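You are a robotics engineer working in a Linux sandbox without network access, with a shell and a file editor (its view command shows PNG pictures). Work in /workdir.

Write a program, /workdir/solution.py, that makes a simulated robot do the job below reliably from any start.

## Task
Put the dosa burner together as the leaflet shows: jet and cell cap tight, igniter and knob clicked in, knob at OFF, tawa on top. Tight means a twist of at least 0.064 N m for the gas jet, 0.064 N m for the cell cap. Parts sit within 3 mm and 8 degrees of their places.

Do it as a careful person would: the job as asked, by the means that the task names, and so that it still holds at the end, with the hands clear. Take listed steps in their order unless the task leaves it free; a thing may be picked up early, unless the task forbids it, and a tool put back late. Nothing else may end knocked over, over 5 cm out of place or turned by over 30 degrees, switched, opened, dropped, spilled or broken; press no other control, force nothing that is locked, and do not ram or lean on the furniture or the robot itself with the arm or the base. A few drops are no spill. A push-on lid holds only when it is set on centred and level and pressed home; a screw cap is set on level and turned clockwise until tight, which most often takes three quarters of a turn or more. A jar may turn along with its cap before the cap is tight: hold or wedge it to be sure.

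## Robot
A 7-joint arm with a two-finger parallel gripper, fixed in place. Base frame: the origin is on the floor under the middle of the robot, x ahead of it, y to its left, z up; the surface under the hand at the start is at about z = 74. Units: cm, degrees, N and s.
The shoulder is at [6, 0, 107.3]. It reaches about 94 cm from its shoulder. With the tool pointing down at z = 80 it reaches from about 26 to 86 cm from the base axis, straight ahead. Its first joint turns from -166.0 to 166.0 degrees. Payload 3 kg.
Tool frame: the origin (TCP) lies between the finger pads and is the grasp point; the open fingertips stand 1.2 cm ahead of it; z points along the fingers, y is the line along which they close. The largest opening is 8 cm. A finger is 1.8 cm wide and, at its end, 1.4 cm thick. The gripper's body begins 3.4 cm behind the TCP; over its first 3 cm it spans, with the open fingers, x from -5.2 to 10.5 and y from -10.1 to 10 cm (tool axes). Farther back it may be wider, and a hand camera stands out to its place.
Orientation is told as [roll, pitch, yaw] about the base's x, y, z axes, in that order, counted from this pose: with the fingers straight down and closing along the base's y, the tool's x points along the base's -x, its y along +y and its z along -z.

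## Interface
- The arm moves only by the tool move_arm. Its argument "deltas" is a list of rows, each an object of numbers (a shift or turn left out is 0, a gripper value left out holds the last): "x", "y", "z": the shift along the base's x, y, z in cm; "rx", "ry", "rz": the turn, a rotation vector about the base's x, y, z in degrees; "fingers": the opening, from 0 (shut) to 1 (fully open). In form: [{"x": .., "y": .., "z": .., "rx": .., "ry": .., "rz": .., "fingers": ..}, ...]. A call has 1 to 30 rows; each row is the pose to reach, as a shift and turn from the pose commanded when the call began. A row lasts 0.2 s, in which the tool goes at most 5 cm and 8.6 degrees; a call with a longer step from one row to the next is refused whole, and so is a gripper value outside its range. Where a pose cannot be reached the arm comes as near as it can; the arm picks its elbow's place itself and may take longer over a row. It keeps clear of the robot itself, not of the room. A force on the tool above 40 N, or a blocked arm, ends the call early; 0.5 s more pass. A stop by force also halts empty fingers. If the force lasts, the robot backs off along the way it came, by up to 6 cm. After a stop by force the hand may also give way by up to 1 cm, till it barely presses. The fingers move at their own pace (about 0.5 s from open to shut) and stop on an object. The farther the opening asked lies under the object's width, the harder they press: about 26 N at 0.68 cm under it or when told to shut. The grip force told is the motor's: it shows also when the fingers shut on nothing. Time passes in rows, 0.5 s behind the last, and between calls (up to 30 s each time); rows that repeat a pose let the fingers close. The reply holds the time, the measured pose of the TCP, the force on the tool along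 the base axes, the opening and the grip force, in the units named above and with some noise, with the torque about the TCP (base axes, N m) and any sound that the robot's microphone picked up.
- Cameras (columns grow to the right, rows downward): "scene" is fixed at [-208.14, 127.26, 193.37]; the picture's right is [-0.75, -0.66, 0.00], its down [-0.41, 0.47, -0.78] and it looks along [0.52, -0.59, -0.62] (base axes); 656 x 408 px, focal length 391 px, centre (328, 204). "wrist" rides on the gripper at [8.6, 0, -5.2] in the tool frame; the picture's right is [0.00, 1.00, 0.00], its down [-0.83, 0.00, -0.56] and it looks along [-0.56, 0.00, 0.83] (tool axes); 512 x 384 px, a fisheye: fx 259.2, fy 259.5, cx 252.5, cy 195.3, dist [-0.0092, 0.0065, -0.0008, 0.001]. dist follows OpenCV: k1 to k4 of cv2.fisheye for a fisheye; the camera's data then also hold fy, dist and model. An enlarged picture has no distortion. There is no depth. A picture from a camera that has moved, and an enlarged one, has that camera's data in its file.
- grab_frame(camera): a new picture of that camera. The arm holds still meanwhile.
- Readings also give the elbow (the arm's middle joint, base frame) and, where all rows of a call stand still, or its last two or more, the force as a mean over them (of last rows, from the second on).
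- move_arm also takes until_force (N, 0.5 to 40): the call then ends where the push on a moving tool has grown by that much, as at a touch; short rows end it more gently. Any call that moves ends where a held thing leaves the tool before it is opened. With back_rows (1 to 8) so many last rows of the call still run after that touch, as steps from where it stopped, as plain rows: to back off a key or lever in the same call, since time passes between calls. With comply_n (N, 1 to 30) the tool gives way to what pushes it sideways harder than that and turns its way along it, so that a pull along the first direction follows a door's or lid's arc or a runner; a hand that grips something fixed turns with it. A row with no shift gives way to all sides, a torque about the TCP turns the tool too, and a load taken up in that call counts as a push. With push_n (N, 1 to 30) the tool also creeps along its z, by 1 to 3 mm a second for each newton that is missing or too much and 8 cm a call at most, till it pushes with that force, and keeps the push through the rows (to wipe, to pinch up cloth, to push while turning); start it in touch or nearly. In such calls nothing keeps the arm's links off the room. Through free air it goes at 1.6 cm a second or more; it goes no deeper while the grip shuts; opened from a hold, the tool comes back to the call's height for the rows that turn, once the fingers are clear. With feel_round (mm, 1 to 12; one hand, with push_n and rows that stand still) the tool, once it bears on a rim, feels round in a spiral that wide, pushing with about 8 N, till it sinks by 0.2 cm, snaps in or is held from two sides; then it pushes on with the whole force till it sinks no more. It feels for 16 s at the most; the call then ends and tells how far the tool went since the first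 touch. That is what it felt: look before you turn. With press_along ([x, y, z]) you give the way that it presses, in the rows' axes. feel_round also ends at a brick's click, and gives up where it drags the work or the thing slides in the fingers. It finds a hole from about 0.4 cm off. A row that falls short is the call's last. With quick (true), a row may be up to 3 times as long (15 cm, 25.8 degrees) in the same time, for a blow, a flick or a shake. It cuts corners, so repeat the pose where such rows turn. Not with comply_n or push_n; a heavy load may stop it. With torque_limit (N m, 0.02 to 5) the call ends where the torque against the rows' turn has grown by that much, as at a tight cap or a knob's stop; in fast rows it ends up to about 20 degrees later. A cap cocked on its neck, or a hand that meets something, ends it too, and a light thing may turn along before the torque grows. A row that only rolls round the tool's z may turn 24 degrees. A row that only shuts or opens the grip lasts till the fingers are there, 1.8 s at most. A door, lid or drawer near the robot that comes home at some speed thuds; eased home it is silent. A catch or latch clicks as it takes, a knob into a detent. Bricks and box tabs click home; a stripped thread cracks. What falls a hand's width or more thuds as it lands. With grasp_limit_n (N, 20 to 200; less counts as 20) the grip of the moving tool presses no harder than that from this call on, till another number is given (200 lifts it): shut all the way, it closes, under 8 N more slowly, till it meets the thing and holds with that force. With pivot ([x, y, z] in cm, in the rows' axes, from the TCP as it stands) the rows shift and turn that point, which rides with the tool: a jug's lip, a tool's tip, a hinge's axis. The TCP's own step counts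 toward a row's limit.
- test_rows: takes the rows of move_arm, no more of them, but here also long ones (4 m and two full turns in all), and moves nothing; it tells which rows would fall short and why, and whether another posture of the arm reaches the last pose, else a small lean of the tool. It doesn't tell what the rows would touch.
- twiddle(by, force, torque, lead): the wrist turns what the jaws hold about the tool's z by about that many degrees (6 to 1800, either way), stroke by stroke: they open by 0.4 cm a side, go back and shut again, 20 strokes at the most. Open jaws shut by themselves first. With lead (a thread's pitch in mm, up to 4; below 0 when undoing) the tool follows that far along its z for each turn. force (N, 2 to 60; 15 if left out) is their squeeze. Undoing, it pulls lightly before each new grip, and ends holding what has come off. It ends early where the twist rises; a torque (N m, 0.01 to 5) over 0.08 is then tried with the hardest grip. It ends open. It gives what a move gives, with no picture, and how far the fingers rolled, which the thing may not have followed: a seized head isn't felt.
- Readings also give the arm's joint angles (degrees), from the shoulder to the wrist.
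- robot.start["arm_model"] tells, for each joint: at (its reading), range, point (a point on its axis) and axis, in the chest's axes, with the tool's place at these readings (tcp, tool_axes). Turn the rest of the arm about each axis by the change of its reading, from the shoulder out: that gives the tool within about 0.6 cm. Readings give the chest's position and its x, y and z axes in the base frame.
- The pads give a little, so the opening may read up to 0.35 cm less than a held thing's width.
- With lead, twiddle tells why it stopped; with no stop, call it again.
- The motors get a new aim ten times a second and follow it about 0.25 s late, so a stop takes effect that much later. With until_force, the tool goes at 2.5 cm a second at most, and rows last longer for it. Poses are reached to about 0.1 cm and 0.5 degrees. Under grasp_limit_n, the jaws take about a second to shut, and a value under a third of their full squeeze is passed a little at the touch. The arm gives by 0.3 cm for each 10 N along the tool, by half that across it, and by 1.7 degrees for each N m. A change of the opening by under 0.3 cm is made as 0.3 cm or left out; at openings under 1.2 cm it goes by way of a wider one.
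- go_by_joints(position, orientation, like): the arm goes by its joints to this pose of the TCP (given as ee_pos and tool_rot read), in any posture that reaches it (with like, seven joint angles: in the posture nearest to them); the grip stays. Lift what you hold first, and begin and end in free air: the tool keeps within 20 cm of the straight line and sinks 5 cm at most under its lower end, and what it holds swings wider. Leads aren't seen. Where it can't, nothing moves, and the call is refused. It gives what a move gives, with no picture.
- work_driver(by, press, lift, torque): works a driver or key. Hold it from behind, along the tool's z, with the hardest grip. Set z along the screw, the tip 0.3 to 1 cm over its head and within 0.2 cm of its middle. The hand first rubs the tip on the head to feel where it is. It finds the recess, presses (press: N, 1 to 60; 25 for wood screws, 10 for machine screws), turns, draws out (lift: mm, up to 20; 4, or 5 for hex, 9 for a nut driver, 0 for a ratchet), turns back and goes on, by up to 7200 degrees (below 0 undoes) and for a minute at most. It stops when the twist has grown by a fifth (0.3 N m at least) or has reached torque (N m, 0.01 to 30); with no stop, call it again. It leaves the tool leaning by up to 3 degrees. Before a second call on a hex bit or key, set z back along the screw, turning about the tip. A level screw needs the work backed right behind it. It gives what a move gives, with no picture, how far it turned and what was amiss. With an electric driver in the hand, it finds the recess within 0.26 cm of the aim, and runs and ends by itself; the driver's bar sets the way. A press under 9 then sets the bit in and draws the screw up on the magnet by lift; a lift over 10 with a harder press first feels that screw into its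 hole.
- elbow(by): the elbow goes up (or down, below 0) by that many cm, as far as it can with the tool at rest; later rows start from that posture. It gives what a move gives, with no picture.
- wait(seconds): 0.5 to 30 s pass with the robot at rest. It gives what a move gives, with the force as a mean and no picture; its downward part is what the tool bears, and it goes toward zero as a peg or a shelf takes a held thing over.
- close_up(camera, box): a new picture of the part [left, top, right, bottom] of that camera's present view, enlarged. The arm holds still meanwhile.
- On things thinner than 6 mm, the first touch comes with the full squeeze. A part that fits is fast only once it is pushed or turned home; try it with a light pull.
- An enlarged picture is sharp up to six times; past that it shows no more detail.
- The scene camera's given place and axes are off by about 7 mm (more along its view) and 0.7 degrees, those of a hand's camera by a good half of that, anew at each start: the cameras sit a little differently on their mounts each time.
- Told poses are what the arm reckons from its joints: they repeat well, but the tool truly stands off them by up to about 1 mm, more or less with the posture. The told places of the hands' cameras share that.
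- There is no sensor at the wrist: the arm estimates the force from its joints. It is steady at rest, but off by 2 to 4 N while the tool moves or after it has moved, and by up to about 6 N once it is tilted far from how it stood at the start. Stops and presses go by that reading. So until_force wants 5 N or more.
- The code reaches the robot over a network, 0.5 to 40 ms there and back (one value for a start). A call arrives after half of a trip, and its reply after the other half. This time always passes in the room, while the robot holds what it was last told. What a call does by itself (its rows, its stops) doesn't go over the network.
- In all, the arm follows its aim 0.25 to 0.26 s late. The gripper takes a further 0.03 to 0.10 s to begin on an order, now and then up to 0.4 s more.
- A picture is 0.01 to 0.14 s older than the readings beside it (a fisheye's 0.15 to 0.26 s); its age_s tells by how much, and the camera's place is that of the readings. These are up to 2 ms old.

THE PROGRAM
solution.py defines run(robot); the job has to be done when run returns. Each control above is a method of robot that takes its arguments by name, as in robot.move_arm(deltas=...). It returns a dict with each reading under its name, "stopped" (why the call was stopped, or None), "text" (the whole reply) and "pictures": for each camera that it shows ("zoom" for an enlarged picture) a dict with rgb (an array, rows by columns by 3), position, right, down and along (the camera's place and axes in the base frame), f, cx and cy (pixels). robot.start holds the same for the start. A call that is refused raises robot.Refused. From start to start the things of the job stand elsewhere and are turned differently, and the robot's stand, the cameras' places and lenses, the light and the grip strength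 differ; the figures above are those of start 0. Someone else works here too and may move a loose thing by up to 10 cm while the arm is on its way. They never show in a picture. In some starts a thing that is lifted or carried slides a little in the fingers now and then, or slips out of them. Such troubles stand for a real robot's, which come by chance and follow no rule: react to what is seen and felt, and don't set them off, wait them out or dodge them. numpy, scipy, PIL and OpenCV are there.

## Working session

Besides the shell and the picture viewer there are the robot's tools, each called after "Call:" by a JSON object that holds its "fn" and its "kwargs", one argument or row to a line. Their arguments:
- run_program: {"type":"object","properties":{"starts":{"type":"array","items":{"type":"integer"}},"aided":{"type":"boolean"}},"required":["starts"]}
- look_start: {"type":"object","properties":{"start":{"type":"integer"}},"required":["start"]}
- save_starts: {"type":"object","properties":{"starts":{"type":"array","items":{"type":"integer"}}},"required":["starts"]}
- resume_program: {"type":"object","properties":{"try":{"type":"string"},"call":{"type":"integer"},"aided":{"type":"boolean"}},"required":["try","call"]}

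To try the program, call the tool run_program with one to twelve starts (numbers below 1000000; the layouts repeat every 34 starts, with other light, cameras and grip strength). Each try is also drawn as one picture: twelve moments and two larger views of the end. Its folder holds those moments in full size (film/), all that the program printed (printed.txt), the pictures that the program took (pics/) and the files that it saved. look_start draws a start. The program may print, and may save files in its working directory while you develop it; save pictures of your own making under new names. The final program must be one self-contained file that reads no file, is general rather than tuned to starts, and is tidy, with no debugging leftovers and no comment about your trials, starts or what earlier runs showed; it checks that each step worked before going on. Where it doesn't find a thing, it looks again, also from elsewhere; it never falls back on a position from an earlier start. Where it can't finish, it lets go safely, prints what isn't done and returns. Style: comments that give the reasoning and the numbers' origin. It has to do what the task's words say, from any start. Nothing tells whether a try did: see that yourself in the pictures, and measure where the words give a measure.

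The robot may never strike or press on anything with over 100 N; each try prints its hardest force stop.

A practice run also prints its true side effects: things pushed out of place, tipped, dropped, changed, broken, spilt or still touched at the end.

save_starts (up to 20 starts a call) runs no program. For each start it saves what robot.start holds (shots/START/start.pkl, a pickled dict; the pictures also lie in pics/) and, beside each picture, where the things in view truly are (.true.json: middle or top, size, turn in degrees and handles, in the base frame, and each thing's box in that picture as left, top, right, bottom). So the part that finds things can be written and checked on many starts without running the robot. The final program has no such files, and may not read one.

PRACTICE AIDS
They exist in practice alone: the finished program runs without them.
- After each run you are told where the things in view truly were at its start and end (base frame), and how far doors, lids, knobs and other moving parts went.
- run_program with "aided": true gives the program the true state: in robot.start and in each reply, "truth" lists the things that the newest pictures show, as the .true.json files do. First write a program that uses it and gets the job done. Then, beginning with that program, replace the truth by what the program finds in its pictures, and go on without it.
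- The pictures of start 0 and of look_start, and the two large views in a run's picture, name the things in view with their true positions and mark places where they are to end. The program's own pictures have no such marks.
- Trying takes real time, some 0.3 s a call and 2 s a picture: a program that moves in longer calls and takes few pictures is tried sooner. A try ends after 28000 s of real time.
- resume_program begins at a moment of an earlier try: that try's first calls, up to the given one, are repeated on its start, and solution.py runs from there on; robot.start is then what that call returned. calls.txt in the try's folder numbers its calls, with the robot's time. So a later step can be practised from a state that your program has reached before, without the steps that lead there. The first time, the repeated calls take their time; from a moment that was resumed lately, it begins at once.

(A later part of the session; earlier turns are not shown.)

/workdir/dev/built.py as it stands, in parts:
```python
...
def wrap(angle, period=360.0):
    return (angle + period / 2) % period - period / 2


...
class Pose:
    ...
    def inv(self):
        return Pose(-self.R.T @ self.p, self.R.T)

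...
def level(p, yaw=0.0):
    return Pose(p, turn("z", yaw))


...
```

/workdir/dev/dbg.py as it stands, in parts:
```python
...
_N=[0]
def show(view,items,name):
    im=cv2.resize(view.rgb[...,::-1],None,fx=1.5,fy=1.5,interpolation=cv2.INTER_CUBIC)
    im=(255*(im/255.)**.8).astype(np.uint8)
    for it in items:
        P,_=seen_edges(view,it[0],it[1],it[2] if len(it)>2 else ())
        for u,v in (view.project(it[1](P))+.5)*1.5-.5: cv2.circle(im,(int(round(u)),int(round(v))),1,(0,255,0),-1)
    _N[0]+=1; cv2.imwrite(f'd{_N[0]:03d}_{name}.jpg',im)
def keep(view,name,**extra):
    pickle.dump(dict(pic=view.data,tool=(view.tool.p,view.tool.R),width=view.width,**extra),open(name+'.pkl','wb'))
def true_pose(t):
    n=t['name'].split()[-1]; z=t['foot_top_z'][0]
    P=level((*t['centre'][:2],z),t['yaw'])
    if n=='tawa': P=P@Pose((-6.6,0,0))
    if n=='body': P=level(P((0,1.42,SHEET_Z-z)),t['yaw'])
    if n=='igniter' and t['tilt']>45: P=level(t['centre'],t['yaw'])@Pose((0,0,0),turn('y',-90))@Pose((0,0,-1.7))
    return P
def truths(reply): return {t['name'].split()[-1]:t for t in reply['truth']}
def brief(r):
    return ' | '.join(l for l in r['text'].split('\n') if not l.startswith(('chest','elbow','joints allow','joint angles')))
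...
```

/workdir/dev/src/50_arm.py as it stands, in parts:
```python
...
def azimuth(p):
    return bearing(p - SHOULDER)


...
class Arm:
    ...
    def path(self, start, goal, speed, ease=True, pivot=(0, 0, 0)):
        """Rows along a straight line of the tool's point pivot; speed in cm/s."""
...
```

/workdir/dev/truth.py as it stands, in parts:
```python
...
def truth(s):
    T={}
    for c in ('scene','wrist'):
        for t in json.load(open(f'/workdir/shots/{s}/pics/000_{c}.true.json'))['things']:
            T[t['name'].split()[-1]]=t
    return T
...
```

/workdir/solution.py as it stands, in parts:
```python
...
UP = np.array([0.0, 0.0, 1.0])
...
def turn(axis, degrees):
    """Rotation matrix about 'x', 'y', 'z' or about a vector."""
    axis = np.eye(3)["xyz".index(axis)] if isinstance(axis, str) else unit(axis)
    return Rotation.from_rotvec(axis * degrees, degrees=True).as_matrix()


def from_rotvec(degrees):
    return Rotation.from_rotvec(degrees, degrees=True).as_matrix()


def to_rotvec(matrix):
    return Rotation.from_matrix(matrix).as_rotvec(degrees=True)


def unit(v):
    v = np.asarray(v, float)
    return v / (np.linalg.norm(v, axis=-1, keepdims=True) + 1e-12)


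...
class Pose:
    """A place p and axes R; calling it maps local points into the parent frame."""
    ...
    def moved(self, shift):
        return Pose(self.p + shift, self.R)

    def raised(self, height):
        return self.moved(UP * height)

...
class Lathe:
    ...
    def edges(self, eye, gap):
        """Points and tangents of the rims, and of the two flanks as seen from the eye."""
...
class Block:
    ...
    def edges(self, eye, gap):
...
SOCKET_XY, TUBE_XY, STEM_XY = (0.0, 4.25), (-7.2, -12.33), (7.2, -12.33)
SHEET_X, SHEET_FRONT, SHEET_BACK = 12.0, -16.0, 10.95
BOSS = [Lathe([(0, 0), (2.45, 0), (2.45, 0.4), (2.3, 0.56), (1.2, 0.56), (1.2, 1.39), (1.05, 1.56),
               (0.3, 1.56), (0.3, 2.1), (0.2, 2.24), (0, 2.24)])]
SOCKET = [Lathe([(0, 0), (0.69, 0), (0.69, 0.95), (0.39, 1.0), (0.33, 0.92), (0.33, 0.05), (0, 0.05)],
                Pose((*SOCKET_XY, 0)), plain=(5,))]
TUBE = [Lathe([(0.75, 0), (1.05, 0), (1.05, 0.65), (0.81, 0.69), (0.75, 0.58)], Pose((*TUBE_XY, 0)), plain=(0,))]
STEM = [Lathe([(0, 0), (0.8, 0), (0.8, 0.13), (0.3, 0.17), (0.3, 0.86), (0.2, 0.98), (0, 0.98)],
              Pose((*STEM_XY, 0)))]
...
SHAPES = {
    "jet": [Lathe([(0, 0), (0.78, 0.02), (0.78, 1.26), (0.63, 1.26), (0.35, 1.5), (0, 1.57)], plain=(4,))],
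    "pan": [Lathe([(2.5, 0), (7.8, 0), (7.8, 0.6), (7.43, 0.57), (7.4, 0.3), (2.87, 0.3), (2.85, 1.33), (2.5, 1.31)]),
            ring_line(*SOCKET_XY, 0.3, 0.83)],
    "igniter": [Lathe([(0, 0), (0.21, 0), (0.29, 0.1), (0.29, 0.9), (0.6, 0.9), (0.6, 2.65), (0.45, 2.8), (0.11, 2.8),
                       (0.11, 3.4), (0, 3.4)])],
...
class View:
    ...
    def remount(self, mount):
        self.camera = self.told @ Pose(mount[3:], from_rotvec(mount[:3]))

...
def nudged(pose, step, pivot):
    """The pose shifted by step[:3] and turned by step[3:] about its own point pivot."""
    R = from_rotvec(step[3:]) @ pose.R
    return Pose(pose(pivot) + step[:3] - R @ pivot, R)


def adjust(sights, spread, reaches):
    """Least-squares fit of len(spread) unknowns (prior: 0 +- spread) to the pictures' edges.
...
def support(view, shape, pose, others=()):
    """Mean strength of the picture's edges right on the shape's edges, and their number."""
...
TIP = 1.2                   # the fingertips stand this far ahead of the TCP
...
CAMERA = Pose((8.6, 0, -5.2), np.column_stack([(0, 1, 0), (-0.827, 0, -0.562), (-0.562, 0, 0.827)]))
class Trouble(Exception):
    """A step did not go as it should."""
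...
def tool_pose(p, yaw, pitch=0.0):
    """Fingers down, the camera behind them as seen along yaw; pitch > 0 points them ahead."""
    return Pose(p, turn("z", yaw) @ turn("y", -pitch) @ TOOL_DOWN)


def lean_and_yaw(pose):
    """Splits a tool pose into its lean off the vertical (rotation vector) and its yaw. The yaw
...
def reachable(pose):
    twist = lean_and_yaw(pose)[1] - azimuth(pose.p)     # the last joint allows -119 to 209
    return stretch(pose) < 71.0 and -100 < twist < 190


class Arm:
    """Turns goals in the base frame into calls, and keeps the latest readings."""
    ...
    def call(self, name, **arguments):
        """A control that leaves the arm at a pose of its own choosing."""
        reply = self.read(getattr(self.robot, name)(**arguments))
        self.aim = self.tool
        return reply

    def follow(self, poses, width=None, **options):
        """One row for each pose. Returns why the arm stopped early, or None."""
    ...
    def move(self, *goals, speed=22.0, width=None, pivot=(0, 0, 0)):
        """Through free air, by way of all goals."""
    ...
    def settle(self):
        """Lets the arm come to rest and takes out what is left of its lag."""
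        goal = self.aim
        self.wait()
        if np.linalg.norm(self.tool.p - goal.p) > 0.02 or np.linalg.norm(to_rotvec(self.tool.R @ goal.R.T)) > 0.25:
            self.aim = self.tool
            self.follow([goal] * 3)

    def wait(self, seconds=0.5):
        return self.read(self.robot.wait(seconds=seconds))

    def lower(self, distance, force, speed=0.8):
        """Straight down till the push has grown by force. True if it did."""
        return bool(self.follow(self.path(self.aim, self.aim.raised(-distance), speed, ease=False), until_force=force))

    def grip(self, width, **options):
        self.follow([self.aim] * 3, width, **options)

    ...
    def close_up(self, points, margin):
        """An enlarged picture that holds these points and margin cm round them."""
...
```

```bash
cd /workdir && for f in dev/dbg.py dev/exp1.py dev/lib.py dev/truth.py dev/mont.py; do echo "#### $f"; cat $f; done; cat dev/survey.txt | head -50
```

```text
#### dev/dbg.py

# ---- DEV ONLY
import pickle, os
_N=[0]
def show(view,items,name):
    im=cv2.resize(view.rgb[...,::-1],None,fx=1.5,fy=1.5,interpolation=cv2.INTER_CUBIC)
    im=(255*(im/255.)**.8).astype(np.uint8)
    for it in items:
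        P,_=seen_edges(view,it[0],it[1],it[2] if len(it)>2 else ())
        for u,v in (view.project(it[1](P))+.5)*1.5-.5: cv2.circle(im,(int(round(u)),int(round(v))),1,(0,255,0),-1)
    _N[0]+=1; cv2.imwrite(f'd{_N[0]:03d}_{name}.jpg',im)
def keep(view,name,**extra):
    pickle.dump(dict(pic=view.data,tool=(view.tool.p,view.tool.R),width=view.width,**extra),open(name+'.pkl','wb'))
def true_pose(t):
    n=t['name'].split()[-1]; z=t['foot_top_z'][0]
    P=level((*t['centre'][:2],z),t['yaw'])
    if n=='tawa': P=P@Pose((-6.6,0,0))
    if n=='body': P=level(P((0,1.42,SHEET_Z-z)),t['yaw'])
    if n=='igniter' and t['tilt']>45: P=level(t['centre'],t['yaw'])@Pose((0,0,0),turn('y',-90))@Pose((0,0,-1.7))
    return P
def truths(reply): return {t['name'].split()[-1]:t for t in reply['truth']}
def brief(r):
    return ' | '.join(l for l in r['text'].split('\n') if not l.startswith(('chest','elbow','joints allow','joint angles')))
np.set_printoptions(suppress=True,precision=3,linewidth=200)
#### dev/exp1.py
BODY=BOSS+SOCKET+TUBE+STEM
def calib(arm,B0):
    views=[]
    for dy,pitch,h in ((0,0,13),(-70,0,13),(70,0,13),(0,-25,24),(140,0,13)):
        T=tool_pose(np.zeros(3),B0.yaw+90+dy,pitch); cam=T@CAMERA
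        c=B0((0,-6,0)); ax=unit(cam.R@[0,-.12,1])
        arm.move(T.moved(c-ax*(h+7)/-ax[2]-cam.p)); arm.wait()
        v=arm.close_up(B0([(0,4.25,0),(*TUBE_XY,0),(*STEM_XY,0)]),2); views.append(v); keep(v,f'cal{len(views)}')
    def sights(x):
        for v in views: v.remount(x[4:])
        return [(v,BODY,level(B0.p+x[:3],B0.yaw+x[3]),()) for v in views]
    x=adjust(sights,[1,1,.3,2,.5,.5,.5,.5,.5,.9],[1,.8,.6,.4,.3,.2,.15,.1,.07,.05,.05])
    arm.mount=x[4:]; print('calib',x,[round(support(*s)[0],2) for s in sights(x)])
    for s in sights(x): show(s[0],[s[1:]],'cal')
    return level(B0.p+x[:3],B0.yaw+x[3])
def fit(view,shape,pose,spread,reaches,others=(),pivot=np.zeros(3)):
    x=adjust(lambda x:[(view,shape,nudged(pose,x,pivot),others)],spread,reaches)
    P=nudged(pose,x,pivot); return P,x,round(support(view,shape,P,others)[0],2)
E_=1e-4
def run(robot):
    arm=Arm(robot); T=truths(robot.start)
    B=calib(arm,true_pose(T['body'])); print('body',B.p,B.yaw)
    yaw=B.yaw+90
    arm.move(tool_pose(B((0,-7,6)),yaw),tool_pose(B((0,-7,2)),yaw),width=0); arm.settle(); print(brief(arm.reply))
    print(arm.lower(1.5,5,0.4),brief(arm.reply)); print(brief(arm.wait())); print(arm.tool.p[2]-B.p[2])
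    arm.move(tool_pose(B((0,-7,12)),yaw),width=4)
    J=true_pose(T['jet'])
    arm.move(tool_pose(np.r_[J.p[:2],93],yaw),tool_pose(J.p+[0,0,11],yaw)); arm.settle()
    v=arm.close_up(J.p,2); J,x,s=fit(v,SHAPES['jet'],J,[.5,.5,E_,E_,E_,E_],[.3,.2,.1,.05,.05]); print('jet',x,s); show(v,[(SHAPES['jet'],J)],'jet')
    G=tool_pose(J.p+[0,0,TIP+.25],yaw)
    arm.move(G.raised(2),width=2.6); arm.move(G,speed=3); arm.settle(); print(brief(arm.reply))
    arm.grip(0); print(brief(arm.reply)); print(brief(arm.wait()))
    H=arm.tool.inv()@J
    def inhand(tag):
        v=arm.close_up([(arm.tool@H).p,(arm.tool@H).p-[0,0,2]],1.5); keep(v,tag)
        for sp in ([.3,.3,E_,E_,E_,E_],[.3,.3,.3,E_,E_,E_],[.3,.3,.3,4,4,E_]):
            P,x,s=fit(v,SHAPES['jet'],arm.tool@H,sp,[.2,.1,.05,.03,.03]); print(tag,(arm.tool.inv()@P).p,x,s)
        show(v,[(SHAPES['jet'],P)],tag); return v
    print(H.p); inhand('h0')
    arm.move(G.raised(14)); 
    hover=tool_pose(B((0,0,2.24+1.5+TIP+.25)),yaw)
    arm.move(hover.raised(5),hover); arm.settle(); v=inhand('h1')
    P,x,s=fit(v,BOSS+SOCKET,B,[.5,.5,E_,E_,E_,E_],[.2,.1,.05,.03]); print('boss',x,s); show(v,[(BOSS+SOCKET,P)],'boss')
    arm.move(hover.raised(-1.2),speed=3); arm.settle(); print(brief(arm.reply))
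    print(arm.lower(1.3,5,0.4),brief(arm.reply)); print(brief(arm.wait())); print('jet foot',(arm.tool@H).p-B.p)
    for i in range(3):
        print(brief(arm.call('twiddle',by=360,force=15,torque=0.08,lead=1.0)))
        print(arm.reply['text'])
        if i==0: show(arm.close_up(B((0,0,2)),2),[],'tw')
    arm.move(arm.aim.raised(5),width=3); arm.wait(); v=arm.close_up(B((0,0,2)),2)
    P,x,s=fit(v,SHAPES['jet'],B.raised(1.7),[.1,.1,.5,E_,E_,E_],[.3,.2,.1,.05,.03]); print('jet',P.p-B.p,s); show(v,[(SHAPES['jet'],P)],'done')
#### dev/lib.py
import glob,pickle,sys,types
_src=''.join(open(f).read() for f in sorted(glob.glob('/workdir/dev/src/*.py')))
open('/workdir/dev/built.py','w').write(_src)
from built import *
np.set_printoptions(suppress=True,linewidth=170,precision=3)
def ld(f): return pickle.load(open(f,'rb'))
def overlay(view,items,sc=2,gamma=.75):
    im=cv2.resize(view.rgb[...,::-1],None,fx=sc,fy=sc,interpolation=cv2.INTER_CUBIC)
    im=(255*(im/255.)**gamma).astype(np.uint8)
    for it in items:
        shape,pose=it[:2]
        P,_=seen_edges(view,shape,pose,it[2] if len(it)>2 else ())
        for u,v in (view.project(pose(P))+.5)*sc-.5: cv2.circle(im,(int(round(u)),int(round(v))),1,(0,255,0),-1)
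    return im
def sheet(ims,cols,size,out='/workdir/dev/m.png',labels=None):
    L=[]
    for k,i in enumerate(ims):
        i=cv2.resize(i,(size,int(size*i.shape[0]/i.shape[1])),interpolation=cv2.INTER_AREA)
        if labels: cv2.putText(i,str(labels[k]),(3,13),0,.45,(0,255,255),1)
        L.append(i)
    h=max(i.shape[0] for i in L); L=[np.pad(i,((0,h-i.shape[0]),(0,0),(0,0))) for i in L]
    while len(L)%cols: L.append(np.zeros_like(L[0]))
    cv2.imwrite(out,np.vstack([np.hstack(L[i:i+cols]) for i in range(0,len(L),cols)]))
#### dev/truth.py
import json,numpy as np
def truth(s):
    T={}
    for c in ('scene','wrist'):
        for t in json.load(open(f'/workdir/shots/{s}/pics/000_{c}.true.json'))['things']:
            T[t['name'].split()[-1]]=t
    return T
if __name__=='__main__':
    R={}
    for s in range(34):
        for k,t in truth(s).items(): R.setdefault(k,[]).append((round(float(np.hypot(t['centre'][0]-6,t['centre'][1]))),s))
    for k,v in R.items(): v.sort(); print(k,v[:2],v[-6:])
#### dev/mont.py
import sys,cv2,numpy as np
# mont.py out cols size rot files...
out,cols,size,rot=sys.argv[1],int(sys.argv[2]),int(sys.argv[3]),int(sys.argv[4])
L=[]
for f in sys.argv[5:]:
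    im=cv2.imread(f)
    if im is None: print('missing',f); continue
    if rot: im=im[::-1,::-1]
    im=cv2.resize(im,(size,int(size*im.shape[0]/im.shape[1])),interpolation=cv2.INTER_AREA if size<im.shape[1] else cv2.INTER_CUBIC)
    cv2.putText(im,f.split('/')[-1][:-4][:28],(3,12),0,0.42,(0,255,255),1)
    L.append(im)
h=max(i.shape[0] for i in L); L=[np.pad(i,((0,h-i.shape[0]),(0,0),(0,0))) for i in L]
while len(L)%cols: L.append(np.zeros_like(L[0]))
cv2.imwrite(out,np.vstack([np.hstack(L[i:i+cols]) for i in range(0,len(L),cols)]))
0 [47.71, 8.98, 107.69] [0.0, 0.0, 0.0] chest [0.0, -0.0, 107.31] scene [-208.14  127.26  193.37] 391.4 wf 259.2
   body [49.6, 39.7, 78.7] [24.0, 29.2, 9.5] -45.0
       drip pan [-38.8 -10.3] 75.7 [15.6, 15.6, 1.4] -86.0 0
       burner cup [-20.1   4.4] 76.3 [5.8, 5.8, 2.6] -1.0 0
       flame ring [-20.2  -4.2] 75.8 [5.9, 5.9, 1.7] -1.0 0
       burner top [-16.6 -11.5] 75.7 [4.2, 4.2, 1.5] 88.0 0
       round pan stand [-35.2  12. ] 78.0 [17.6, 17.6, 6.0] -1.0 0
       igniter cell [39.4 -4.6] 77.5 [1.4, 1.4, 5.0] 5.0 0
       black iron tawa [29.3  1.7] 77.4 [36.2, 23.0, 4.8] -85.0 0
       gas jet [-25.3  -3.7] 75.7 [1.6, 1.5, 1.4] 4.0 0
       spark igniter [-23.1  15.8] 75.6 [1.2, 1.2, 3.4] 110.0 90
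       gas knob [ 39.4 -12.1] 76.2 [3.6, 3.4, 2.5] 5.0 0
       cell cap [ 22.5 -12.6] 75.9 [2.9, 2.8, 1.8] 5.0 0
       parts board[25.0, 39.0, 2.2] [29.3  1.1] 75.1 [25.0, 39.0, 2.2] 5.0 0
1 [16.01, 48.58, 104.01] [0.0, 0.0, 0.0] chest [-0.01, -0.0, 107.31] scene [ 39.82  49.9  145.78] 248.6 wf 259.2
   body [50.6, 40.6, 78.7] [24.0, 29.2, 9.5] -43.0
       drip pan [-39.5 -10.1] 75.7 [15.6, 15.6, 1.4] 204.0 0
       burner cup [-18.2   5. ] 76.3 [5.8, 5.8, 2.6] -135.0 0
       flame ring [-19.6  -6.1] 75.8 [5.9, 5.9, 1.7] -2.0 0
       burner top [-23.4 -15.7] 75.7 [4.2, 4.2, 1.5] 43.0 0
       round pan stand [-34.2  10.5] 78.0 [17.6, 17.6, 6.0] -2.0 0
       igniter cell [36.9 -6.6] 77.5 [1.4, 1.4, 5.0] -4.0 0
       black iron tawa [27.9  1.1] 77.4 [36.2, 23.0, 4.8] -94.0 0
       gas jet [-24.8  -6.8] 75.7 [1.6, 1.5, 1.4] 161.0 0
       spark igniter [-20.8  15.1] 75.6 [1.2, 1.2, 3.4] 166.0 90
       gas knob [ 35.7 -14. ] 76.2 [3.6, 3.4, 2.5] -4.0 0
       cell cap [ 19.  -11.8] 75.9 [2.9, 2.8, 1.8] -4.0 0
       parts board[29.0, 37.0, 2.2] [-29.5   1. ] 75.1 [29.0, 37.0, 2.2] -2.0 0
2 [34.63, 34.01, 106.36] [0.0, 0.0, 0.0] chest [-0.01, -0.0, 107.31] scene [-231.01  103.56  196.73] 327.1 wf 259.2
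   body [42.2, 45.9, 78.7] [24.0, 29.2, 9.5] -46.0
       drip pan [-39.   -6.3] 75.7 [15.6, 15.6, 1.4] -9.0 0
       burner cup [-21.3   2.8] 76.3 [5.8, 5.8, 2.6] -9.0 0
       flame ring [-23.7  -4.8] 75.8 [5.9, 5.9, 1.7] 181.0 0
       burner top [-23.7 -13.6] 75.7 [4.2, 4.2, 1.5] -9.0 0
       round pan stand [-35.2  12.5] 78.0 [17.6, 17.6, 6.0] -9.0 0
       igniter cell [36.3 -1.6] 77.5 [1.4, 1.4, 5.0] 1.0 0
       black iron tawa [26.7  5.5] 77.4 [36.2, 23.0, 4.8] -89.0 0
       gas jet [-26.7   1.3] 75.7 [1.6, 1.5, 1.4] -9.0 0
       spark igniter [-22.3  12.3] 75.6 [1.2, 1.2, 3.4] 127.0 90
       gas knob [35.7 -9.1] 76.2 [3.6, 3.4, 2.5] 1.0 0
       cell cap [19.  -8.3] 75.9 [2.9, 2.8, 1.8] 1.0 0
       parts board[25.0, 39.0, 2.2] [26.6  4.8] 75.1 [25.0, 39.0, 2.2] 1.0 0
3 [46.61, 13.43, 101.64] [0.0, 0.0, 0.0] chest [0.0, 0.01, 107.3] scene [-197.53  127.63  213.9 ] 380.9 wf 259.2
   body [44.3, 41.5, 78.7] [24.0, 29.2, 9.5] -47.0
       drip pan [-36.1  -8.5] 75.7 [15.6, 15.6, 1.4] 2.0 0
       burner cup [-20.7   3.8] 76.3 [5.8, 5.8, 2.6] 2.0 0
       flame ring [-23.5  -5.3] 75.8 [5.9, 5.9, 1.7] -75.0 0
       burner top [-23.1 -13.8] 75.7 [4.2, 4.2, 1.5] -21.0 0
       round pan stand [-36.1  10.7] 78.0 [17.6, 17.6, 6.0] 2.0 0
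       igniter cell [36.8 -2.5] 77.5 [1.4, 1.4, 5.0] 0.0 0
```

View /workdir/runs/010_start0/film.png

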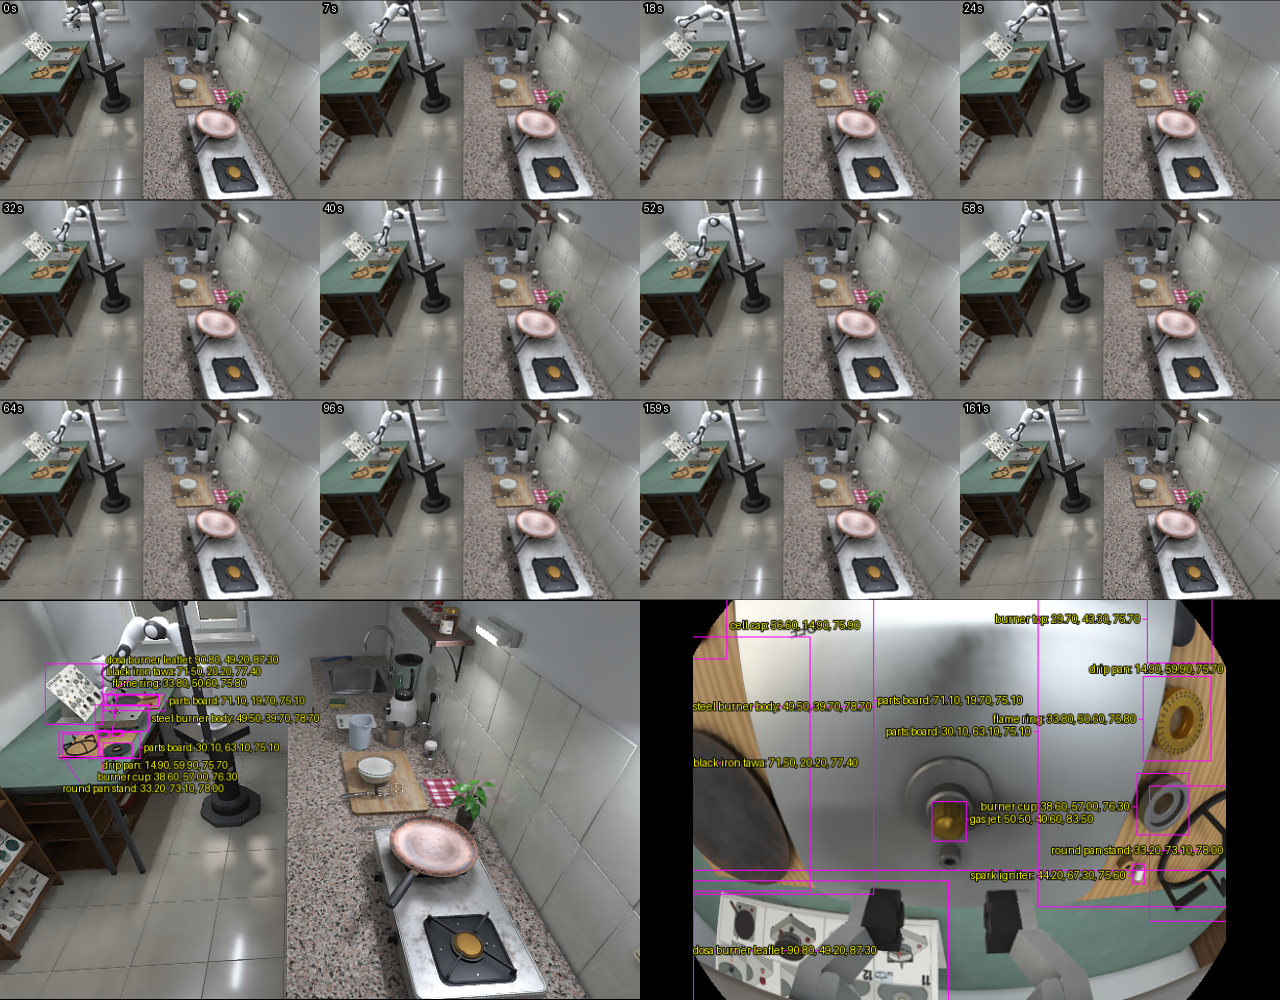

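```bash
cd /workdir && python3 dev/mont.py dev/m.png 3 520 0 runs/010_start0/d006_jet.jpg runs/010_start0/d007_h0.jpg runs/010_start0/d008_h1.jpg runs/010_start0/d009_boss.jpg runs/010_start0/d010_tw.jpg runs/010_start0/d011_done.jpg; cat runs/010_start0/calls.txt | cut -c1-200; ls runs/010_start0/film runs/010_start0/pics
```

```text
1 2.5 s move_arm
2 3.5 s wait
3 3.6 s close_up
4 6.5 s move_arm
5 7.5 s wait
6 7.6 s close_up
7 12.1 s move_arm
8 13.5 s move_arm
9 14.5 s wait
10 14.6 s close_up
11 18.3 s move_arm
12 19.3 s wait
13 19.4 s close_up
14 23.9 s move_arm
15 26.1 s move_arm
16 27.1 s wait
17 27.1 s close_up
18 32.1 s move_arm
19 33.9 s move_arm
20 34.9 s wait
21 36.0 s move_arm
22 39.5 s move_arm
23 40.5 s wait
24 41.9 s move_arm
25 44.4 s move_arm
26 45.5 s wait
27 46.6 s move_arm
28 46.6 s close_up
29 47.8 s move_arm
30 49.4 s move_arm
31 50.4 s wait
32 51.5 s move_arm
33 52.9 s move_arm
34 53.9 s wait
35 53.9 s close_up
36 55.4 s move_arm
37 57.9 s move_arm
38 58.9 s wait
39 60.1 s move_arm
40 60.1 s close_up
41 61.4 s move_arm
42 62.4 s wait
43 63.6 s move_arm
44 66.2 s move_arm
45 67.2 s wait
46 95.9 s twiddle
47 96.0 s close_up
48 124.7 s twiddle
49 159.0 s twiddle
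50 159.9 s move_arm
51 160.9 s wait
52 161.0 s close_up
runs/010_start0/film:
00_0s.png
01_7s.png
02_18s.png
03_24s.png
04_32s.png
05_40s.png
06_52s.png
07_58s.png
08_64s.png
09_96s.png
10_159s.png
11_161s.png

runs/010_start0/pics:
000_scene.json
000_scene.png
000_wrist.json
000_wrist.png
003_zoom.json
003_zoom.png
007_zoom.json
007_zoom.png
012_zoom.json
012_zoom.png
016_zoom.json
016_zoom.png
021_zoom.json
021_zoom.png
035_zoom.json
035_zoom.png
043_zoom.json
043_zoom.png
049_zoom.json
049_zoom.png
058_zoom.json
058_zoom.png
065_zoom.json
065_zoom.png
```

View /workdir/dev/m.png

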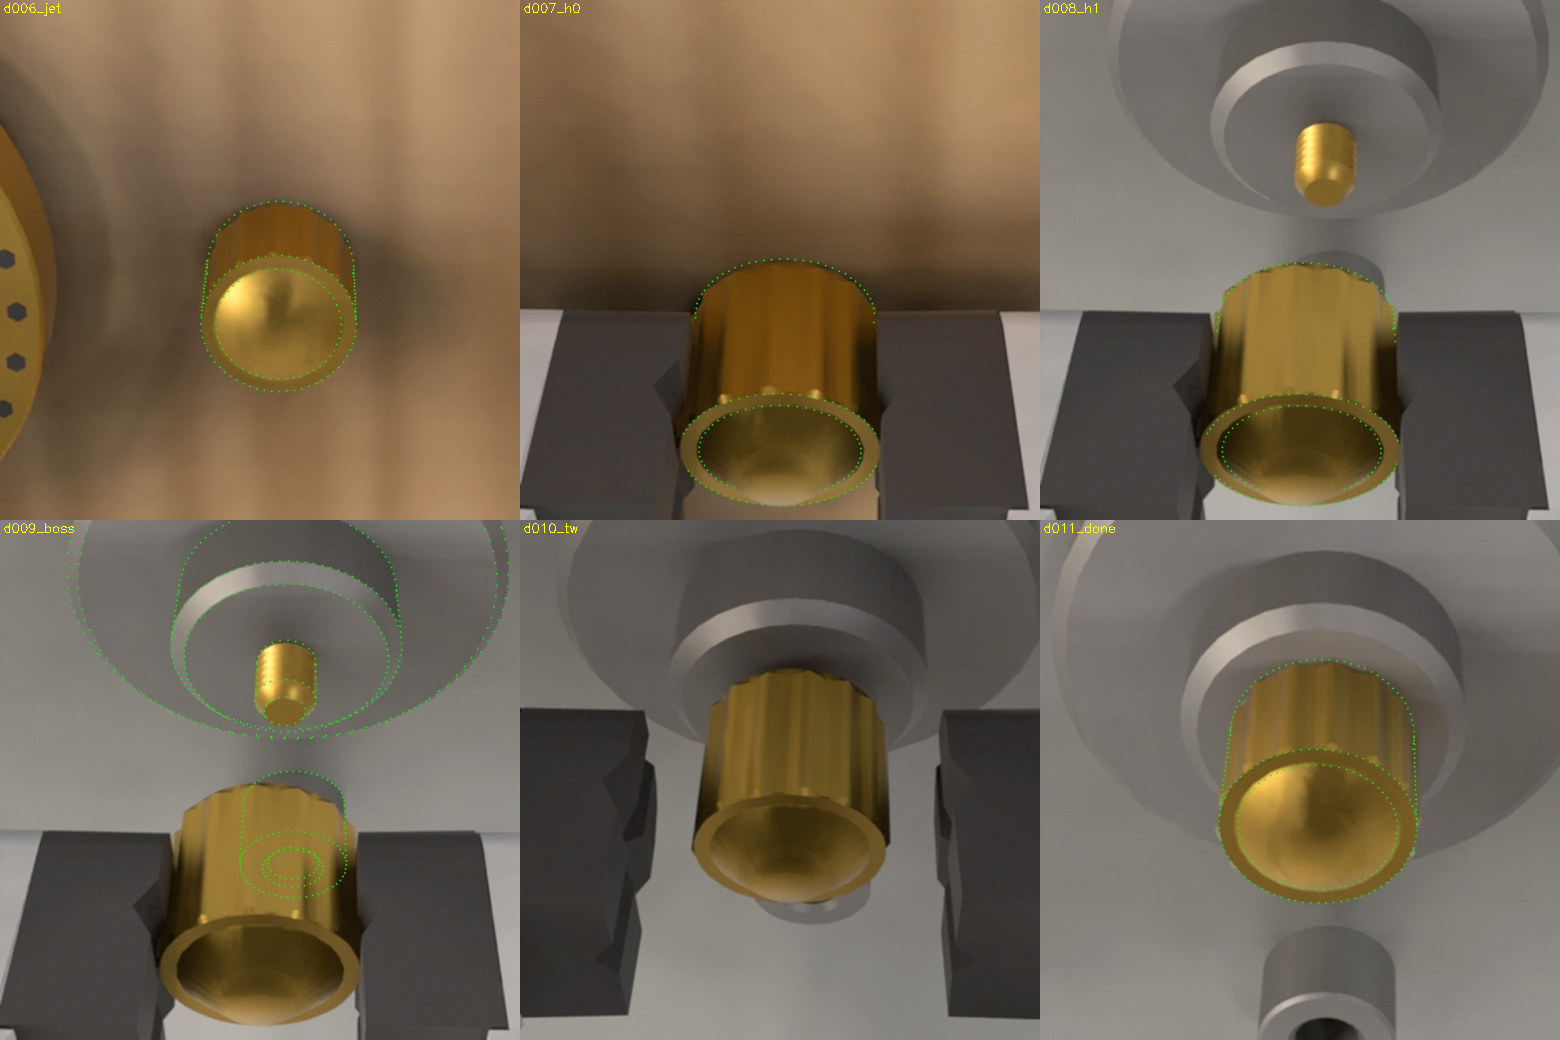

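```bash
cd /workdir && cat > dev/t1.py <<'EOF'
import sys; sys.path.insert(0,'/workdir/dev')
from lib import *
from truth import truth
import json
for s in range(34):
    T=truth(s); b=T['body']; B=level(b['centre'],b['yaw']); Bi=B.inv()
    out=[f"{s:2d} rb={np.hypot(b['centre'][0]-6,b['centre'][1]):.0f} tw={wrap(b['yaw']+90-azimuth(np.array(b['centre']))):.0f}"]
    for k in ('leaflet','igniter','tawa'):
        if k in T:
            t=T[k]; c=np.array(t['centre']); out.append(f"{k} {Bi(c)[:2].round(0)} r={np.hypot(c[0]-6,c[1]):.0f} yaw-az={wrap(t['yaw']-azimuth(c)):.0f} tilt={t['tilt']:.0f}"+(f" size {t['size']}" if k=='leaflet' else ''))
    print(' | '.join(out))
print(json.dumps(truth(0)['igniter'])); print(json.dumps(truth(0)['tawa']));print(json.dumps(truth(0)['body']))
EOF
python3 dev/t1.py
```

```text
 0 rb=59 tw=3 | igniter [-23.  16.] r=77 yaw-az=5 tilt=90 | tawa [29.  2.] r=69 yaw-az=-147 tilt=0
 1 rb=60 tw=5 | igniter [-21.  15.] r=77 yaw-az=64 tilt=90 | tawa [28.  1.] r=70 yaw-az=-156 tilt=0
 2 rb=58 tw=-8 | igniter [-22.  12.] r=76 yaw-az=14 tilt=90 | tawa [27.  5.] r=66 yaw-az=-162 tilt=0
 3 rb=56 tw=-4 | igniter [-22.  11.] r=72 yaw-az=34 tilt=90 | tawa [27.  5.] r=65 yaw-az=-159 tilt=0
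 4 rb=53 tw=-12 | igniter [-25.  11.] r=72 yaw-az=180 tilt=90 | tawa [31.  7.] r=62 yaw-az=-162 tilt=0
 5 rb=61 tw=11 | igniter [-22.  17.] r=78 yaw-az=-4 tilt=90 | tawa [28.  5.] r=76 yaw-az=-153 tilt=0
 6 rb=65 tw=2 | igniter [-24.  16.] r=84 yaw-az=-180 tilt=90 | tawa [29. -2.] r=71 yaw-az=-155 tilt=0
 7 rb=56 tw=4 | igniter [-24.  17.] r=76 yaw-az=109 tilt=90 | tawa [28.  5.] r=69 yaw-az=-147 tilt=0
 8 rb=55 tw=2 | tawa [29.  1.] r=64 yaw-az=-150 tilt=0
 9 rb=65 tw=-3 | tawa [28.  3.] r=72 yaw-az=-161 tilt=0
10 rb=63 tw=3 | igniter [-21.  16.] r=80 yaw-az=37 tilt=90 | tawa [28.  3.] r=73 yaw-az=-161 tilt=0
11 rb=59 tw=-2 | igniter [-20.  10.] r=73 yaw-az=-105 tilt=0 | tawa [27.  5.] r=69 yaw-az=-158 tilt=0
12 rb=58 tw=11 | igniter [-22.  11.] r=69 yaw-az=6 tilt=90 | tawa [31.  1.] r=71 yaw-az=-139 tilt=0
13 rb=64 tw=5 | igniter [-18.   8.] r=73 yaw-az=25 tilt=90 | tawa [31.  0.] r=73 yaw-az=-155 tilt=0
14 rb=61 tw=1 | igniter [-23.   9.] r=73 yaw-az=-81 tilt=90 | tawa [29. -0.] r=68 yaw-az=-155 tilt=0
15 rb=63 tw=5 | igniter [-24.  16.] r=81 yaw-az=121 tilt=90 | tawa [28.  3.] r=74 yaw-az=-151 tilt=0
16 rb=70 tw=7 | igniter [-15.  10.] r=80 yaw-az=-113 tilt=90 | tawa [31. -0.] r=80 yaw-az=-151 tilt=0
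17 rb=67 tw=5 | igniter [-17.  13.] r=80 yaw-az=67 tilt=90 | tawa [30.  1.] r=77 yaw-az=-153 tilt=0
18 rb=62 tw=10 | igniter [-17.  13.] r=75 yaw-az=67 tilt=90 | tawa [28.  3.] r=75 yaw-az=-153 tilt=0
19 rb=67 tw=3 | igniter [-22.  11.] r=80 yaw-az=-71 tilt=90 | tawa [28. -1.] r=74 yaw-az=-157 tilt=0
20 rb=59 tw=8 | igniter [-22.  13.] r=73 yaw-az=101 tilt=90 | tawa [29.  2.] r=71 yaw-az=-155 tilt=0
21 rb=58 tw=8 | igniter [-22.  17.] r=75 yaw-az=-18 tilt=90 | tawa [29.  6.] r=73 yaw-az=-151 tilt=0
22 rb=59 tw=3 | igniter [-21.  11.] r=73 yaw-az=-109 tilt=0 | tawa [29.  1.] r=68 yaw-az=-150 tilt=0
23 rb=62 tw=11 | igniter [-16.  12.] r=72 yaw-az=-22 tilt=90 | tawa [27.  1.] r=73 yaw-az=-148 tilt=0
24 rb=63 tw=-2 | igniter [-21.  12.] r=78 yaw-az=146 tilt=90 | tawa [30. -1.] r=68 yaw-az=-151 tilt=0
25 rb=52 tw=-10 | igniter [-22.  17.] r=75 yaw-az=139 tilt=90 | tawa [28.  5.] r=60 yaw-az=-163 tilt=0
26 rb=57 tw=-3 | igniter [-16.  18.] r=77 yaw-az=-1 tilt=90 | tawa [30.  4.] r=67 yaw-az=-151 tilt=0
27 rb=58 tw=14 | tawa [30. -1.] r=71 yaw-az=-150 tilt=0
28 rb=62 tw=4 | igniter [-18.  18.] r=81 yaw-az=158 tilt=90 | tawa [30.  3.] r=74 yaw-az=-154 tilt=0
29 rb=63 tw=-6 | tawa [28.  1.] r=67 yaw-az=-154 tilt=0
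30 rb=54 tw=12 | igniter [-17.  18.] r=71 yaw-az=-168 tilt=90 | tawa [29.  3.] r=69 yaw-az=-144 tilt=0
31 rb=64 tw=-7 | igniter [-16.  10.] r=77 yaw-az=157 tilt=90 | tawa [26.  1.] r=68 yaw-az=-164 tilt=0
32 rb=65 tw=4 | igniter [-17.   9.] r=75 yaw-az=171 tilt=90 | tawa [29.  5.] r=78 yaw-az=-151 tilt=0
33 rb=62 tw=-4 | tawa [27.  1.] r=67 yaw-az=-159 tilt=0
{"name": "spark igniter", "centre": [44.4, 67.2, 75.6], "size": [1.2, 1.2, 3.4], "yaw": 65.0, "tilt": 90, "foot_top_z": [75.0, 76.2], "box": [515, 113, 523, 125]}
{"name": "black iron tawa", "centre": [71.5, 20.2, 77.4], "size": [36.2, 23.0, 4.8], "yaw": -130.0, "tilt": 0, "foot_top_z": [75.0, 79.8], "handles": [[63.2, 10.3, 77.9]], "box": [229, 176, 384, 279]}
{"name": "steel burner body", "centre": [49.6, 39.7, 78.7], "size": [24.0, 29.2, 9.5], "yaw": -45.0, "tilt": 0, "foot_top_z": [74.0, 83.5], "box": [323, -20, 507, 221]}
```

```bash
cd /workdir && cat > dev/src/55_room.py <<'EOF'

# ---------------------------------------------------------------- keeping the hand clear

def cloud(shape, pose):
    """Points along all edges of a shape: what a hand coming from above can meet first."""
    return pose(np.concatenate([p for solid in shape for p, _ in solid.edges(UP * 100, 0.3)]))


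def body_cloud(body):
    x, y = np.meshgrid(np.linspace(-SHEET_X, SHEET_X, 25), np.linspace(SHEET_FRONT, SHEET_BACK, 28))
    return np.r_[body(np.c_[x.ravel(), y.ravel(), np.zeros(x.size)]), cloud(BOSS + SOCKET + TUBE + STEM, body)]


def hand_outline(width):
    """The hand as seen from ahead: rectangles (x from, to, y from, to) and how far each reaches
    along z. A finger thickens from 1.4 at its tip to 2.7; then come the palm, the box behind it
    and the camera, all from the robot's description."""
    w = width / 2
    fingers = [(-1.0, 1.0, *sorted((s * w, s * (w + thick))), front)
               for thick, front in ((1.5, TIP), (1.75, 0.9), (2.0, 0.3), (2.3, -0.4), (2.7, -1.2)) for s in (-1, 1)]
    return np.array(fingers + [(-2.2, 2.2, -10.2, 10.2, -3.4), (-3.2, 3.2, -10.2, 10.2, -4.4),
                               (-5.2, 0, -4, 4, -4.4), (0, 10.5, -2.5, 2.5, -4.0)])


def clearance(tool, width, points):
    """Least distance of the points from the hand, and from its way in along the tool's z."""
    q = tool.inv()(points)
    q = q[(q[:, 2] < TIP + 3) & (np.abs(q[:, 0] - 2.6) < 11) & (np.abs(q[:, 1]) < 13.5)]
    if not len(q):
        return 3.0
    box = hand_outline(width)[:, None]
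    gaps = np.stack([np.maximum(box[..., 0] - q[:, 0], q[:, 0] - box[..., 1]),
                     np.maximum(box[..., 2] - q[:, 1], q[:, 1] - box[..., 3]), q[:, 2] - box[..., 4]])
    return float(min(3.0, np.min(np.linalg.norm(np.maximum(gaps, 0), axis=0) + np.minimum(gaps.max(0), 0))))


def best_pose(choices, width, points, enough=1.0):
    """Of (tool pose, cost) pairs the reachable pose with the most room, up to enough cm, less its
    cost. Little twist against the arm is preferred, as the camera was calibrated there."""
    rated = []
    for tool, cost in choices:
        if reachable(tool):
            room = clearance(tool, width, points)
            twist = lean_and_yaw(tool)[1] - azimuth(tool.p)
            rated.append((min(room, enough) + min(room, 0.2) * 3 + 0.05 * room - cost - abs(twist) / 600, room, tool))
    if not rated:
        raise Trouble("it is out of reach")
    return max(rated, key=lambda r: r[0])[1:]
EOF
cat > dev/expbase.py <<'EOF'
BODY=BOSS+SOCKET+TUBE+STEM
E_=1e-4
def calib(arm,B0):
    views=[]
    for dy,pitch,h in ((-70,0,13),(0,-25,24),(0,0,13),(70,0,13),(140,0,13)):
        T=tool_pose(np.zeros(3),B0.yaw+90+dy,pitch); cam=T@CAMERA
        c=B0((0,-6,0)); ax=unit(cam.R@[0,-.12,1])
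        arm.move(T.moved(c-ax*(h+7)/-ax[2]-cam.p)); arm.wait()
        v=arm.close_up(B0([(0,4.25,0),(*TUBE_XY,0),(*STEM_XY,0)]),2); views.append(v)
    def sights(x):
        for v in views: v.remount(x[4:])
        return [(v,BODY,level(B0.p+x[:3],B0.yaw+x[3]),()) for v in views]
    x=adjust(sights,[1,1,.003,2,.5,.5,.5,.5,.5,.9],[1,.8,.6,.4,.3,.2,.15,.1,.07,.05,.05])
    arm.mount=x[4:]; print('calib',x,[round(support(*s)[0],2) for s in sights(x)])
    return level(B0.p+x[:3],B0.yaw+x[3])
def fit(view,shape,pose,spread,reaches,others=(),pivot=np.zeros(3)):
    x=adjust(lambda x:[(view,shape,nudged(pose,x,pivot),others)],spread,reaches)
    P=nudged(pose,x,pivot); return P,x,round(support(view,shape,P,others)[0],2)
def save(arm,B,W): pickle.dump((arm.mount,B.p,B.R,{k:(v.p,v.R) for k,v in W.items()}),open('state.pkl','wb')); print('STATE',repr((arm.mount.tolist(),B.p.tolist(),B.yaw,{k:(v.p.round(3).tolist(),to_rotvec(v.R).round(2).tolist()) for k,v in W.items()})))
def restore(arm,s):
    arm.mount=np.array(s[0]); return level(s[1],s[2]),{k:Pose(p,from_rotvec(r)) for k,(p,r) in s[3].items()}
def obst(B,W,without): return np.concatenate([body_cloud(B)]+[cloud(SHAPES[k],p) for k,p in W.items() if k!=without])
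def travel(arm,goal,z=96,**k):
    a=arm.aim
    arm.move(a.raised(max(0,z-a.p[2])),goal.raised(max(0,z-goal.p[2])),goal,**k)
def say(tag,arm): print(tag,brief(arm.reply))
def pick(arm,B,W,name,gen,opening,hover=10,yawfree=False):
    room,G=best_pose(gen(W[name]),opening,obst(B,W,name)); print(name,'room',room,'yaw',lean_and_yaw(G))
    rel=W[name].inv()@G
    travel(arm,G.raised(hover),width=opening); arm.wait()
    v=arm.close_up(cloud(SHAPES[name],W[name]),1)
    P,x,s=fit(v,SHAPES[name],W[name],[.5,.5,E_,E_,E_,5 if yawfree else E_],[.4,.3,.2,.1,.05,.05]); print(name,'fit',x,s); show(v,[(SHAPES[name],P)],name)
    W[name]=P; G=P@rel
    arm.move(G.raised(1.5),speed=12); arm.move(G,speed=3); arm.settle(); say('at',arm)
    H=arm.tool.inv()@P
    arm.grip(0); say('grip',arm); arm.wait()
    return H
def inhand(arm,name,H,spread=(.1,.1,.1,1,1,1)):
    P=arm.tool@H
    v=arm.close_up(cloud(SHAPES[name],P),1); keep(v,f'in_{name}_{_N[0]}',H=(H.p,H.R),mount=arm.mount)
    P2,x,s=fit(v,SHAPES[name],P,spread,[.2,.1,.05,.03,.03],pivot=H.inv().p); print('inhand',name,x,s,(arm.tool.inv()@P2).p-H.p); show(v,[(SHAPES[name],P2)],'in_'+name)
    return arm.tool.inv()@P2
def round_grasps(tips): return lambda P:[(tool_pose(P.p+UP*(tips+TIP),y),0) for y in range(0,360,6)]
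def upright_at(B,xy,z,H,yaw):
    T=tool_pose(np.zeros(3),yaw); return T.moved(B((*xy,z))-T(H.p))
def tr(arm,B):
    for k,t in truths(arm.robot.grab_frame(camera='wrist')).items():
        if k not in('board','leaflet'): print('   T',k,B.inv()(np.r_[t['centre'][:2],t['foot_top_z'][0]]),wrap(t['yaw']-B.yaw),t['tilt'],t['foot_top_z'])
EOF
cat > dev/exp2.py <<'EOF'
def run(robot):
    arm=Arm(robot); T=truths(robot.start)
    W={k:true_pose(T[k]) for k in SHAPES}
    B=calib(arm,true_pose(T['body'])); print('body',B.p,B.yaw); yaw=B.yaw+90
    # jet
    H=pick(arm,B,W,'jet',round_grasps(.25),2.4)
    G=upright_at(B,(0,0),2.24,H,yaw)
    travel(arm,G.raised(.4)); arm.settle(); inhand(arm,'jet',H)
    print(arm.lower(1.3,5,0.4)); say('low',arm); arm.wait(); print('foot',B.inv()((arm.tool@H).p))
    arm.call('twiddle',by=1500,force=15,torque=0.08,lead=1.0); say('tw',arm);  print('foot',B.inv()((arm.tool@H).p))
    arm.grip(0); arm.wait(); say('regrip',arm)
    a=arm.aim
    arm.follow([Pose(a.p,turn('z',-k*1.0)@a.R) for k in range(1,16)],torque_limit=0.1); say('twist',arm); arm.wait(); say('tw rest',arm)
    arm.grip(3); arm.wait(); say('open',arm); W['jet']=B.raised(1.56)
    arm.move(arm.aim.raised(10)); tr(arm,B); save(arm,B,W)
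    # pan
    def pan_grasps(P):
        return [(tool_pose(P.p+UP*(.45+TIP),P.yaw+90+d),abs(d)/100) for d in range(-40,41,5)]
    H=pick(arm,B,W,'pan',pan_grasps,7.2,14,True)
    inhand(arm,'pan',H)
    G=B@H.inv()
    travel(arm,G.raised(3.6)); arm.settle(); inhand(arm,'pan',H)
    arm.move(G.raised(1.3),speed=3); arm.settle(); inhand(arm,'pan',H)
    print(arm.lower(1.8,5,0.4)); say('low',arm); arm.wait(); print('foot',B.inv()((arm.tool@H).p))
    arm.grip(7.2); arm.move(arm.aim.raised(10)); arm.wait(); W['pan']=B
    v=arm.close_up(cloud(SHAPES['pan'],B),1); show(v,[(SHAPES['pan'],B)],'pan_done'); tr(arm,B); save(arm,B,W)
EOF
cat dev/src/*.py dev/dbg.py dev/expbase.py dev/exp2.py > solution.py
```

```text
(no output)
```

Call:
{"fn": "run_program", "kwargs": {
  "starts": [0],
  "aided": true
}}

```text
start 0: the program crashed; ended at 125 s after 41 calls; force stops 0; side effects: none; picture: runs/011_start0/film.png
truly, at the start (base frame, cm): steel burner body middle [49.6, 39.7, 78.7], turned -45.0 degrees; drip pan middle [14.9, 59.9, 75.7], turned -131.0 degrees; burner cup middle [38.5, 57.0, 76.3], turned -46.0 degrees; flame ring middle [32.4, 51.0, 75.8], turned -46.0 degrees; burner top middle [29.7, 43.3, 75.7], turned 43.0 degrees; round pan stand middle [33.2, 73.1, 78.0], turned -46.0 degrees; igniter cell middle [74.2, 8.6, 77.5], turned -40.0 degrees; black iron tawa middle [71.5, 20.2, 77.4], turned -130.0 degrees; gas jet middle [29.1, 55.0, 75.7], turned -41.0 degrees; spark igniter middle [44.4, 67.2, 75.6], turned 65.0 degrees; gas knob middle [68.9, 3.3, 76.2], turned -40.0 degrees; cell cap middle [56.6, 14.9, 75.9], turned -40.0 degrees; parts board middle [71.1, 19.7, 75.1], turned -40.0 degrees
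truly, at the end (base frame, cm): steel burner body middle [49.4, 39.7, 78.7], turned -45.0 degrees; drip pan middle [14.9, 59.9, 75.7], turned -131.0 degrees; burner cup middle [38.5, 57.0, 76.3], turned -46.0 degrees; flame ring middle [32.4, 51.0, 75.8], turned -46.0 degrees; burner top middle [29.7, 43.3, 75.7], turned 43.0 degrees; round pan stand middle [33.2, 73.1, 78.0], turned -46.0 degrees; igniter cell middle [74.2, 8.6, 77.5], turned -40.0 degrees; black iron tawa middle [71.5, 20.2, 77.4], turned -130.0 degrees; gas jet middle [50.4, 40.7, 83.6], turned -72.0 degrees; spark igniter middle [44.4, 67.2, 75.6], turned 103.0 degrees; gas knob middle [68.9, 3.3, 76.2], turned -40.0 degrees; cell cap middle [56.6, 14.9, 75.9], turned -40.0 degrees; parts board middle [30.1, 63.1, 75.1], turned -46.0 degrees; parts board middle [71.1, 19.7, 75.1], turned -40.0 degrees; dosa burner leaflet middle [90.8, 49.2, 87.3], turned -42.0 degrees
1
   T body [-0.018 -1.56  -7.251] -0.21662601899498668 0 [74.0, 83.5]
   T pan [-38.735 -11.525  -6.251] -86.21662601899499 0 [75.0, 76.4]
   T cup [-19.941   3.041  -6.251] -1.2166260189949867 0 [75.0, 77.6]
   T ring [-20.044  -5.515  -6.251] -1.2166260189949867 0 [75.0, 76.7]
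   T top [-16.536 -12.882  -6.251] 87.78337398100501 0 [75.0, 76.5]
   T stand [-35.044  10.735  -6.251] -1.2166260189949867 0 [75.0, 81.0]
   T cell [39.492 -6.164 -6.251] 4.783373981005013 0 [75.0, 80.0]
   T tawa [29.404  0.167 -6.251] -85.21662601899499 0 [75.0, 79.8]
   T jet [-0.013 -0.146  1.649] -27.216626018994987 0 [82.9, 84.3]
   T igniter [-22.939  14.437  -6.251] 147.783373981005 90 [75.0, 76.2]
   T knob [ 39.464 -13.659  -6.251] 4.783373981005013 0 [75.0, 77.5]
   T cap [ 22.562 -14.091  -6.251] 4.783373981005013 0 [75.0, 76.8]
STATE ([-0.35617830228278163, 0.1073865600682553, -0.3060316735521434, 0.4109654947630585, -0.09377748402995555, 0.9496605958862974], [50.51162985124625, 40.79465799999854, 81.25058270938776], -44.78337398100502, {'jet': ([50.512, 40.795, 82.811], [0.0, 0.0, -44.78]), 'pan': ([14.9, 59.9, 75.0], [-0.0, -0.0, -131.0]), 'igniter': ([45.118, 68.741, 75.6], [50.54, -79.33, 50.54]), 'cup': ([38.5, 57.0, 75.0], [0.0, 0.0, -46.0]), 'ring': ([32.4, 51.0, 75.0], [0.0, 0.0, -46.0]), 'top': ([29.7, 43.3, 75.0], [0.0, 0.0, 43.0]), 'cell': ([74.2, 8.6, 75.0], [0.0, 0.0, -40.0]), 'cap': ([56.6, 14.9, 75.0], [0.0, 0.0, -40.0]), 'knob': ([68.9, 3.3, 75.0], [0.0, 0.0, -40.0]), 'stand': ([33.2, 73.1, 75.0], [0.0, 0.0, -46.0]), 'tawa': ([75.742, 25.256, 75.0], [-0.0, -0.0, -130.0])})
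pan room 3.0 yaw (array([ 0., -0.,  0.]), -16.0)
Traceback (most recent call last):
  File "solution.py", line 663, in run
    H=pick(arm,B,W,'pan',pan_grasps,7.2,14,True)
  File "solution.py", line 626, in pick
    travel(arm,G.raised(hover),width=opening); arm.wait()
    ~~~~~~^^^^^^^^^^^^^^^^^^^^^^^^^^^^^^^^^^^
  File "solution.py", line 621, in travel
    arm.move(a.raised(max(0,z-a.p[2])),goal.raised(max(0,z-goal.p[2])),goal,**k)
    ~~~~~~~~^^^^^^^^^^^^^^^^^^^^^^^^^^^^^^^^^^^^^^^^^^^^^^^^^^^^^^^^^^^^^^^^^^^^
  File "solution.py", line 486, in move
    raise Trouble(f"the arm stopped on its way: {why}")
<run_path>.Trouble: the arm stopped on its way: out of reach
```

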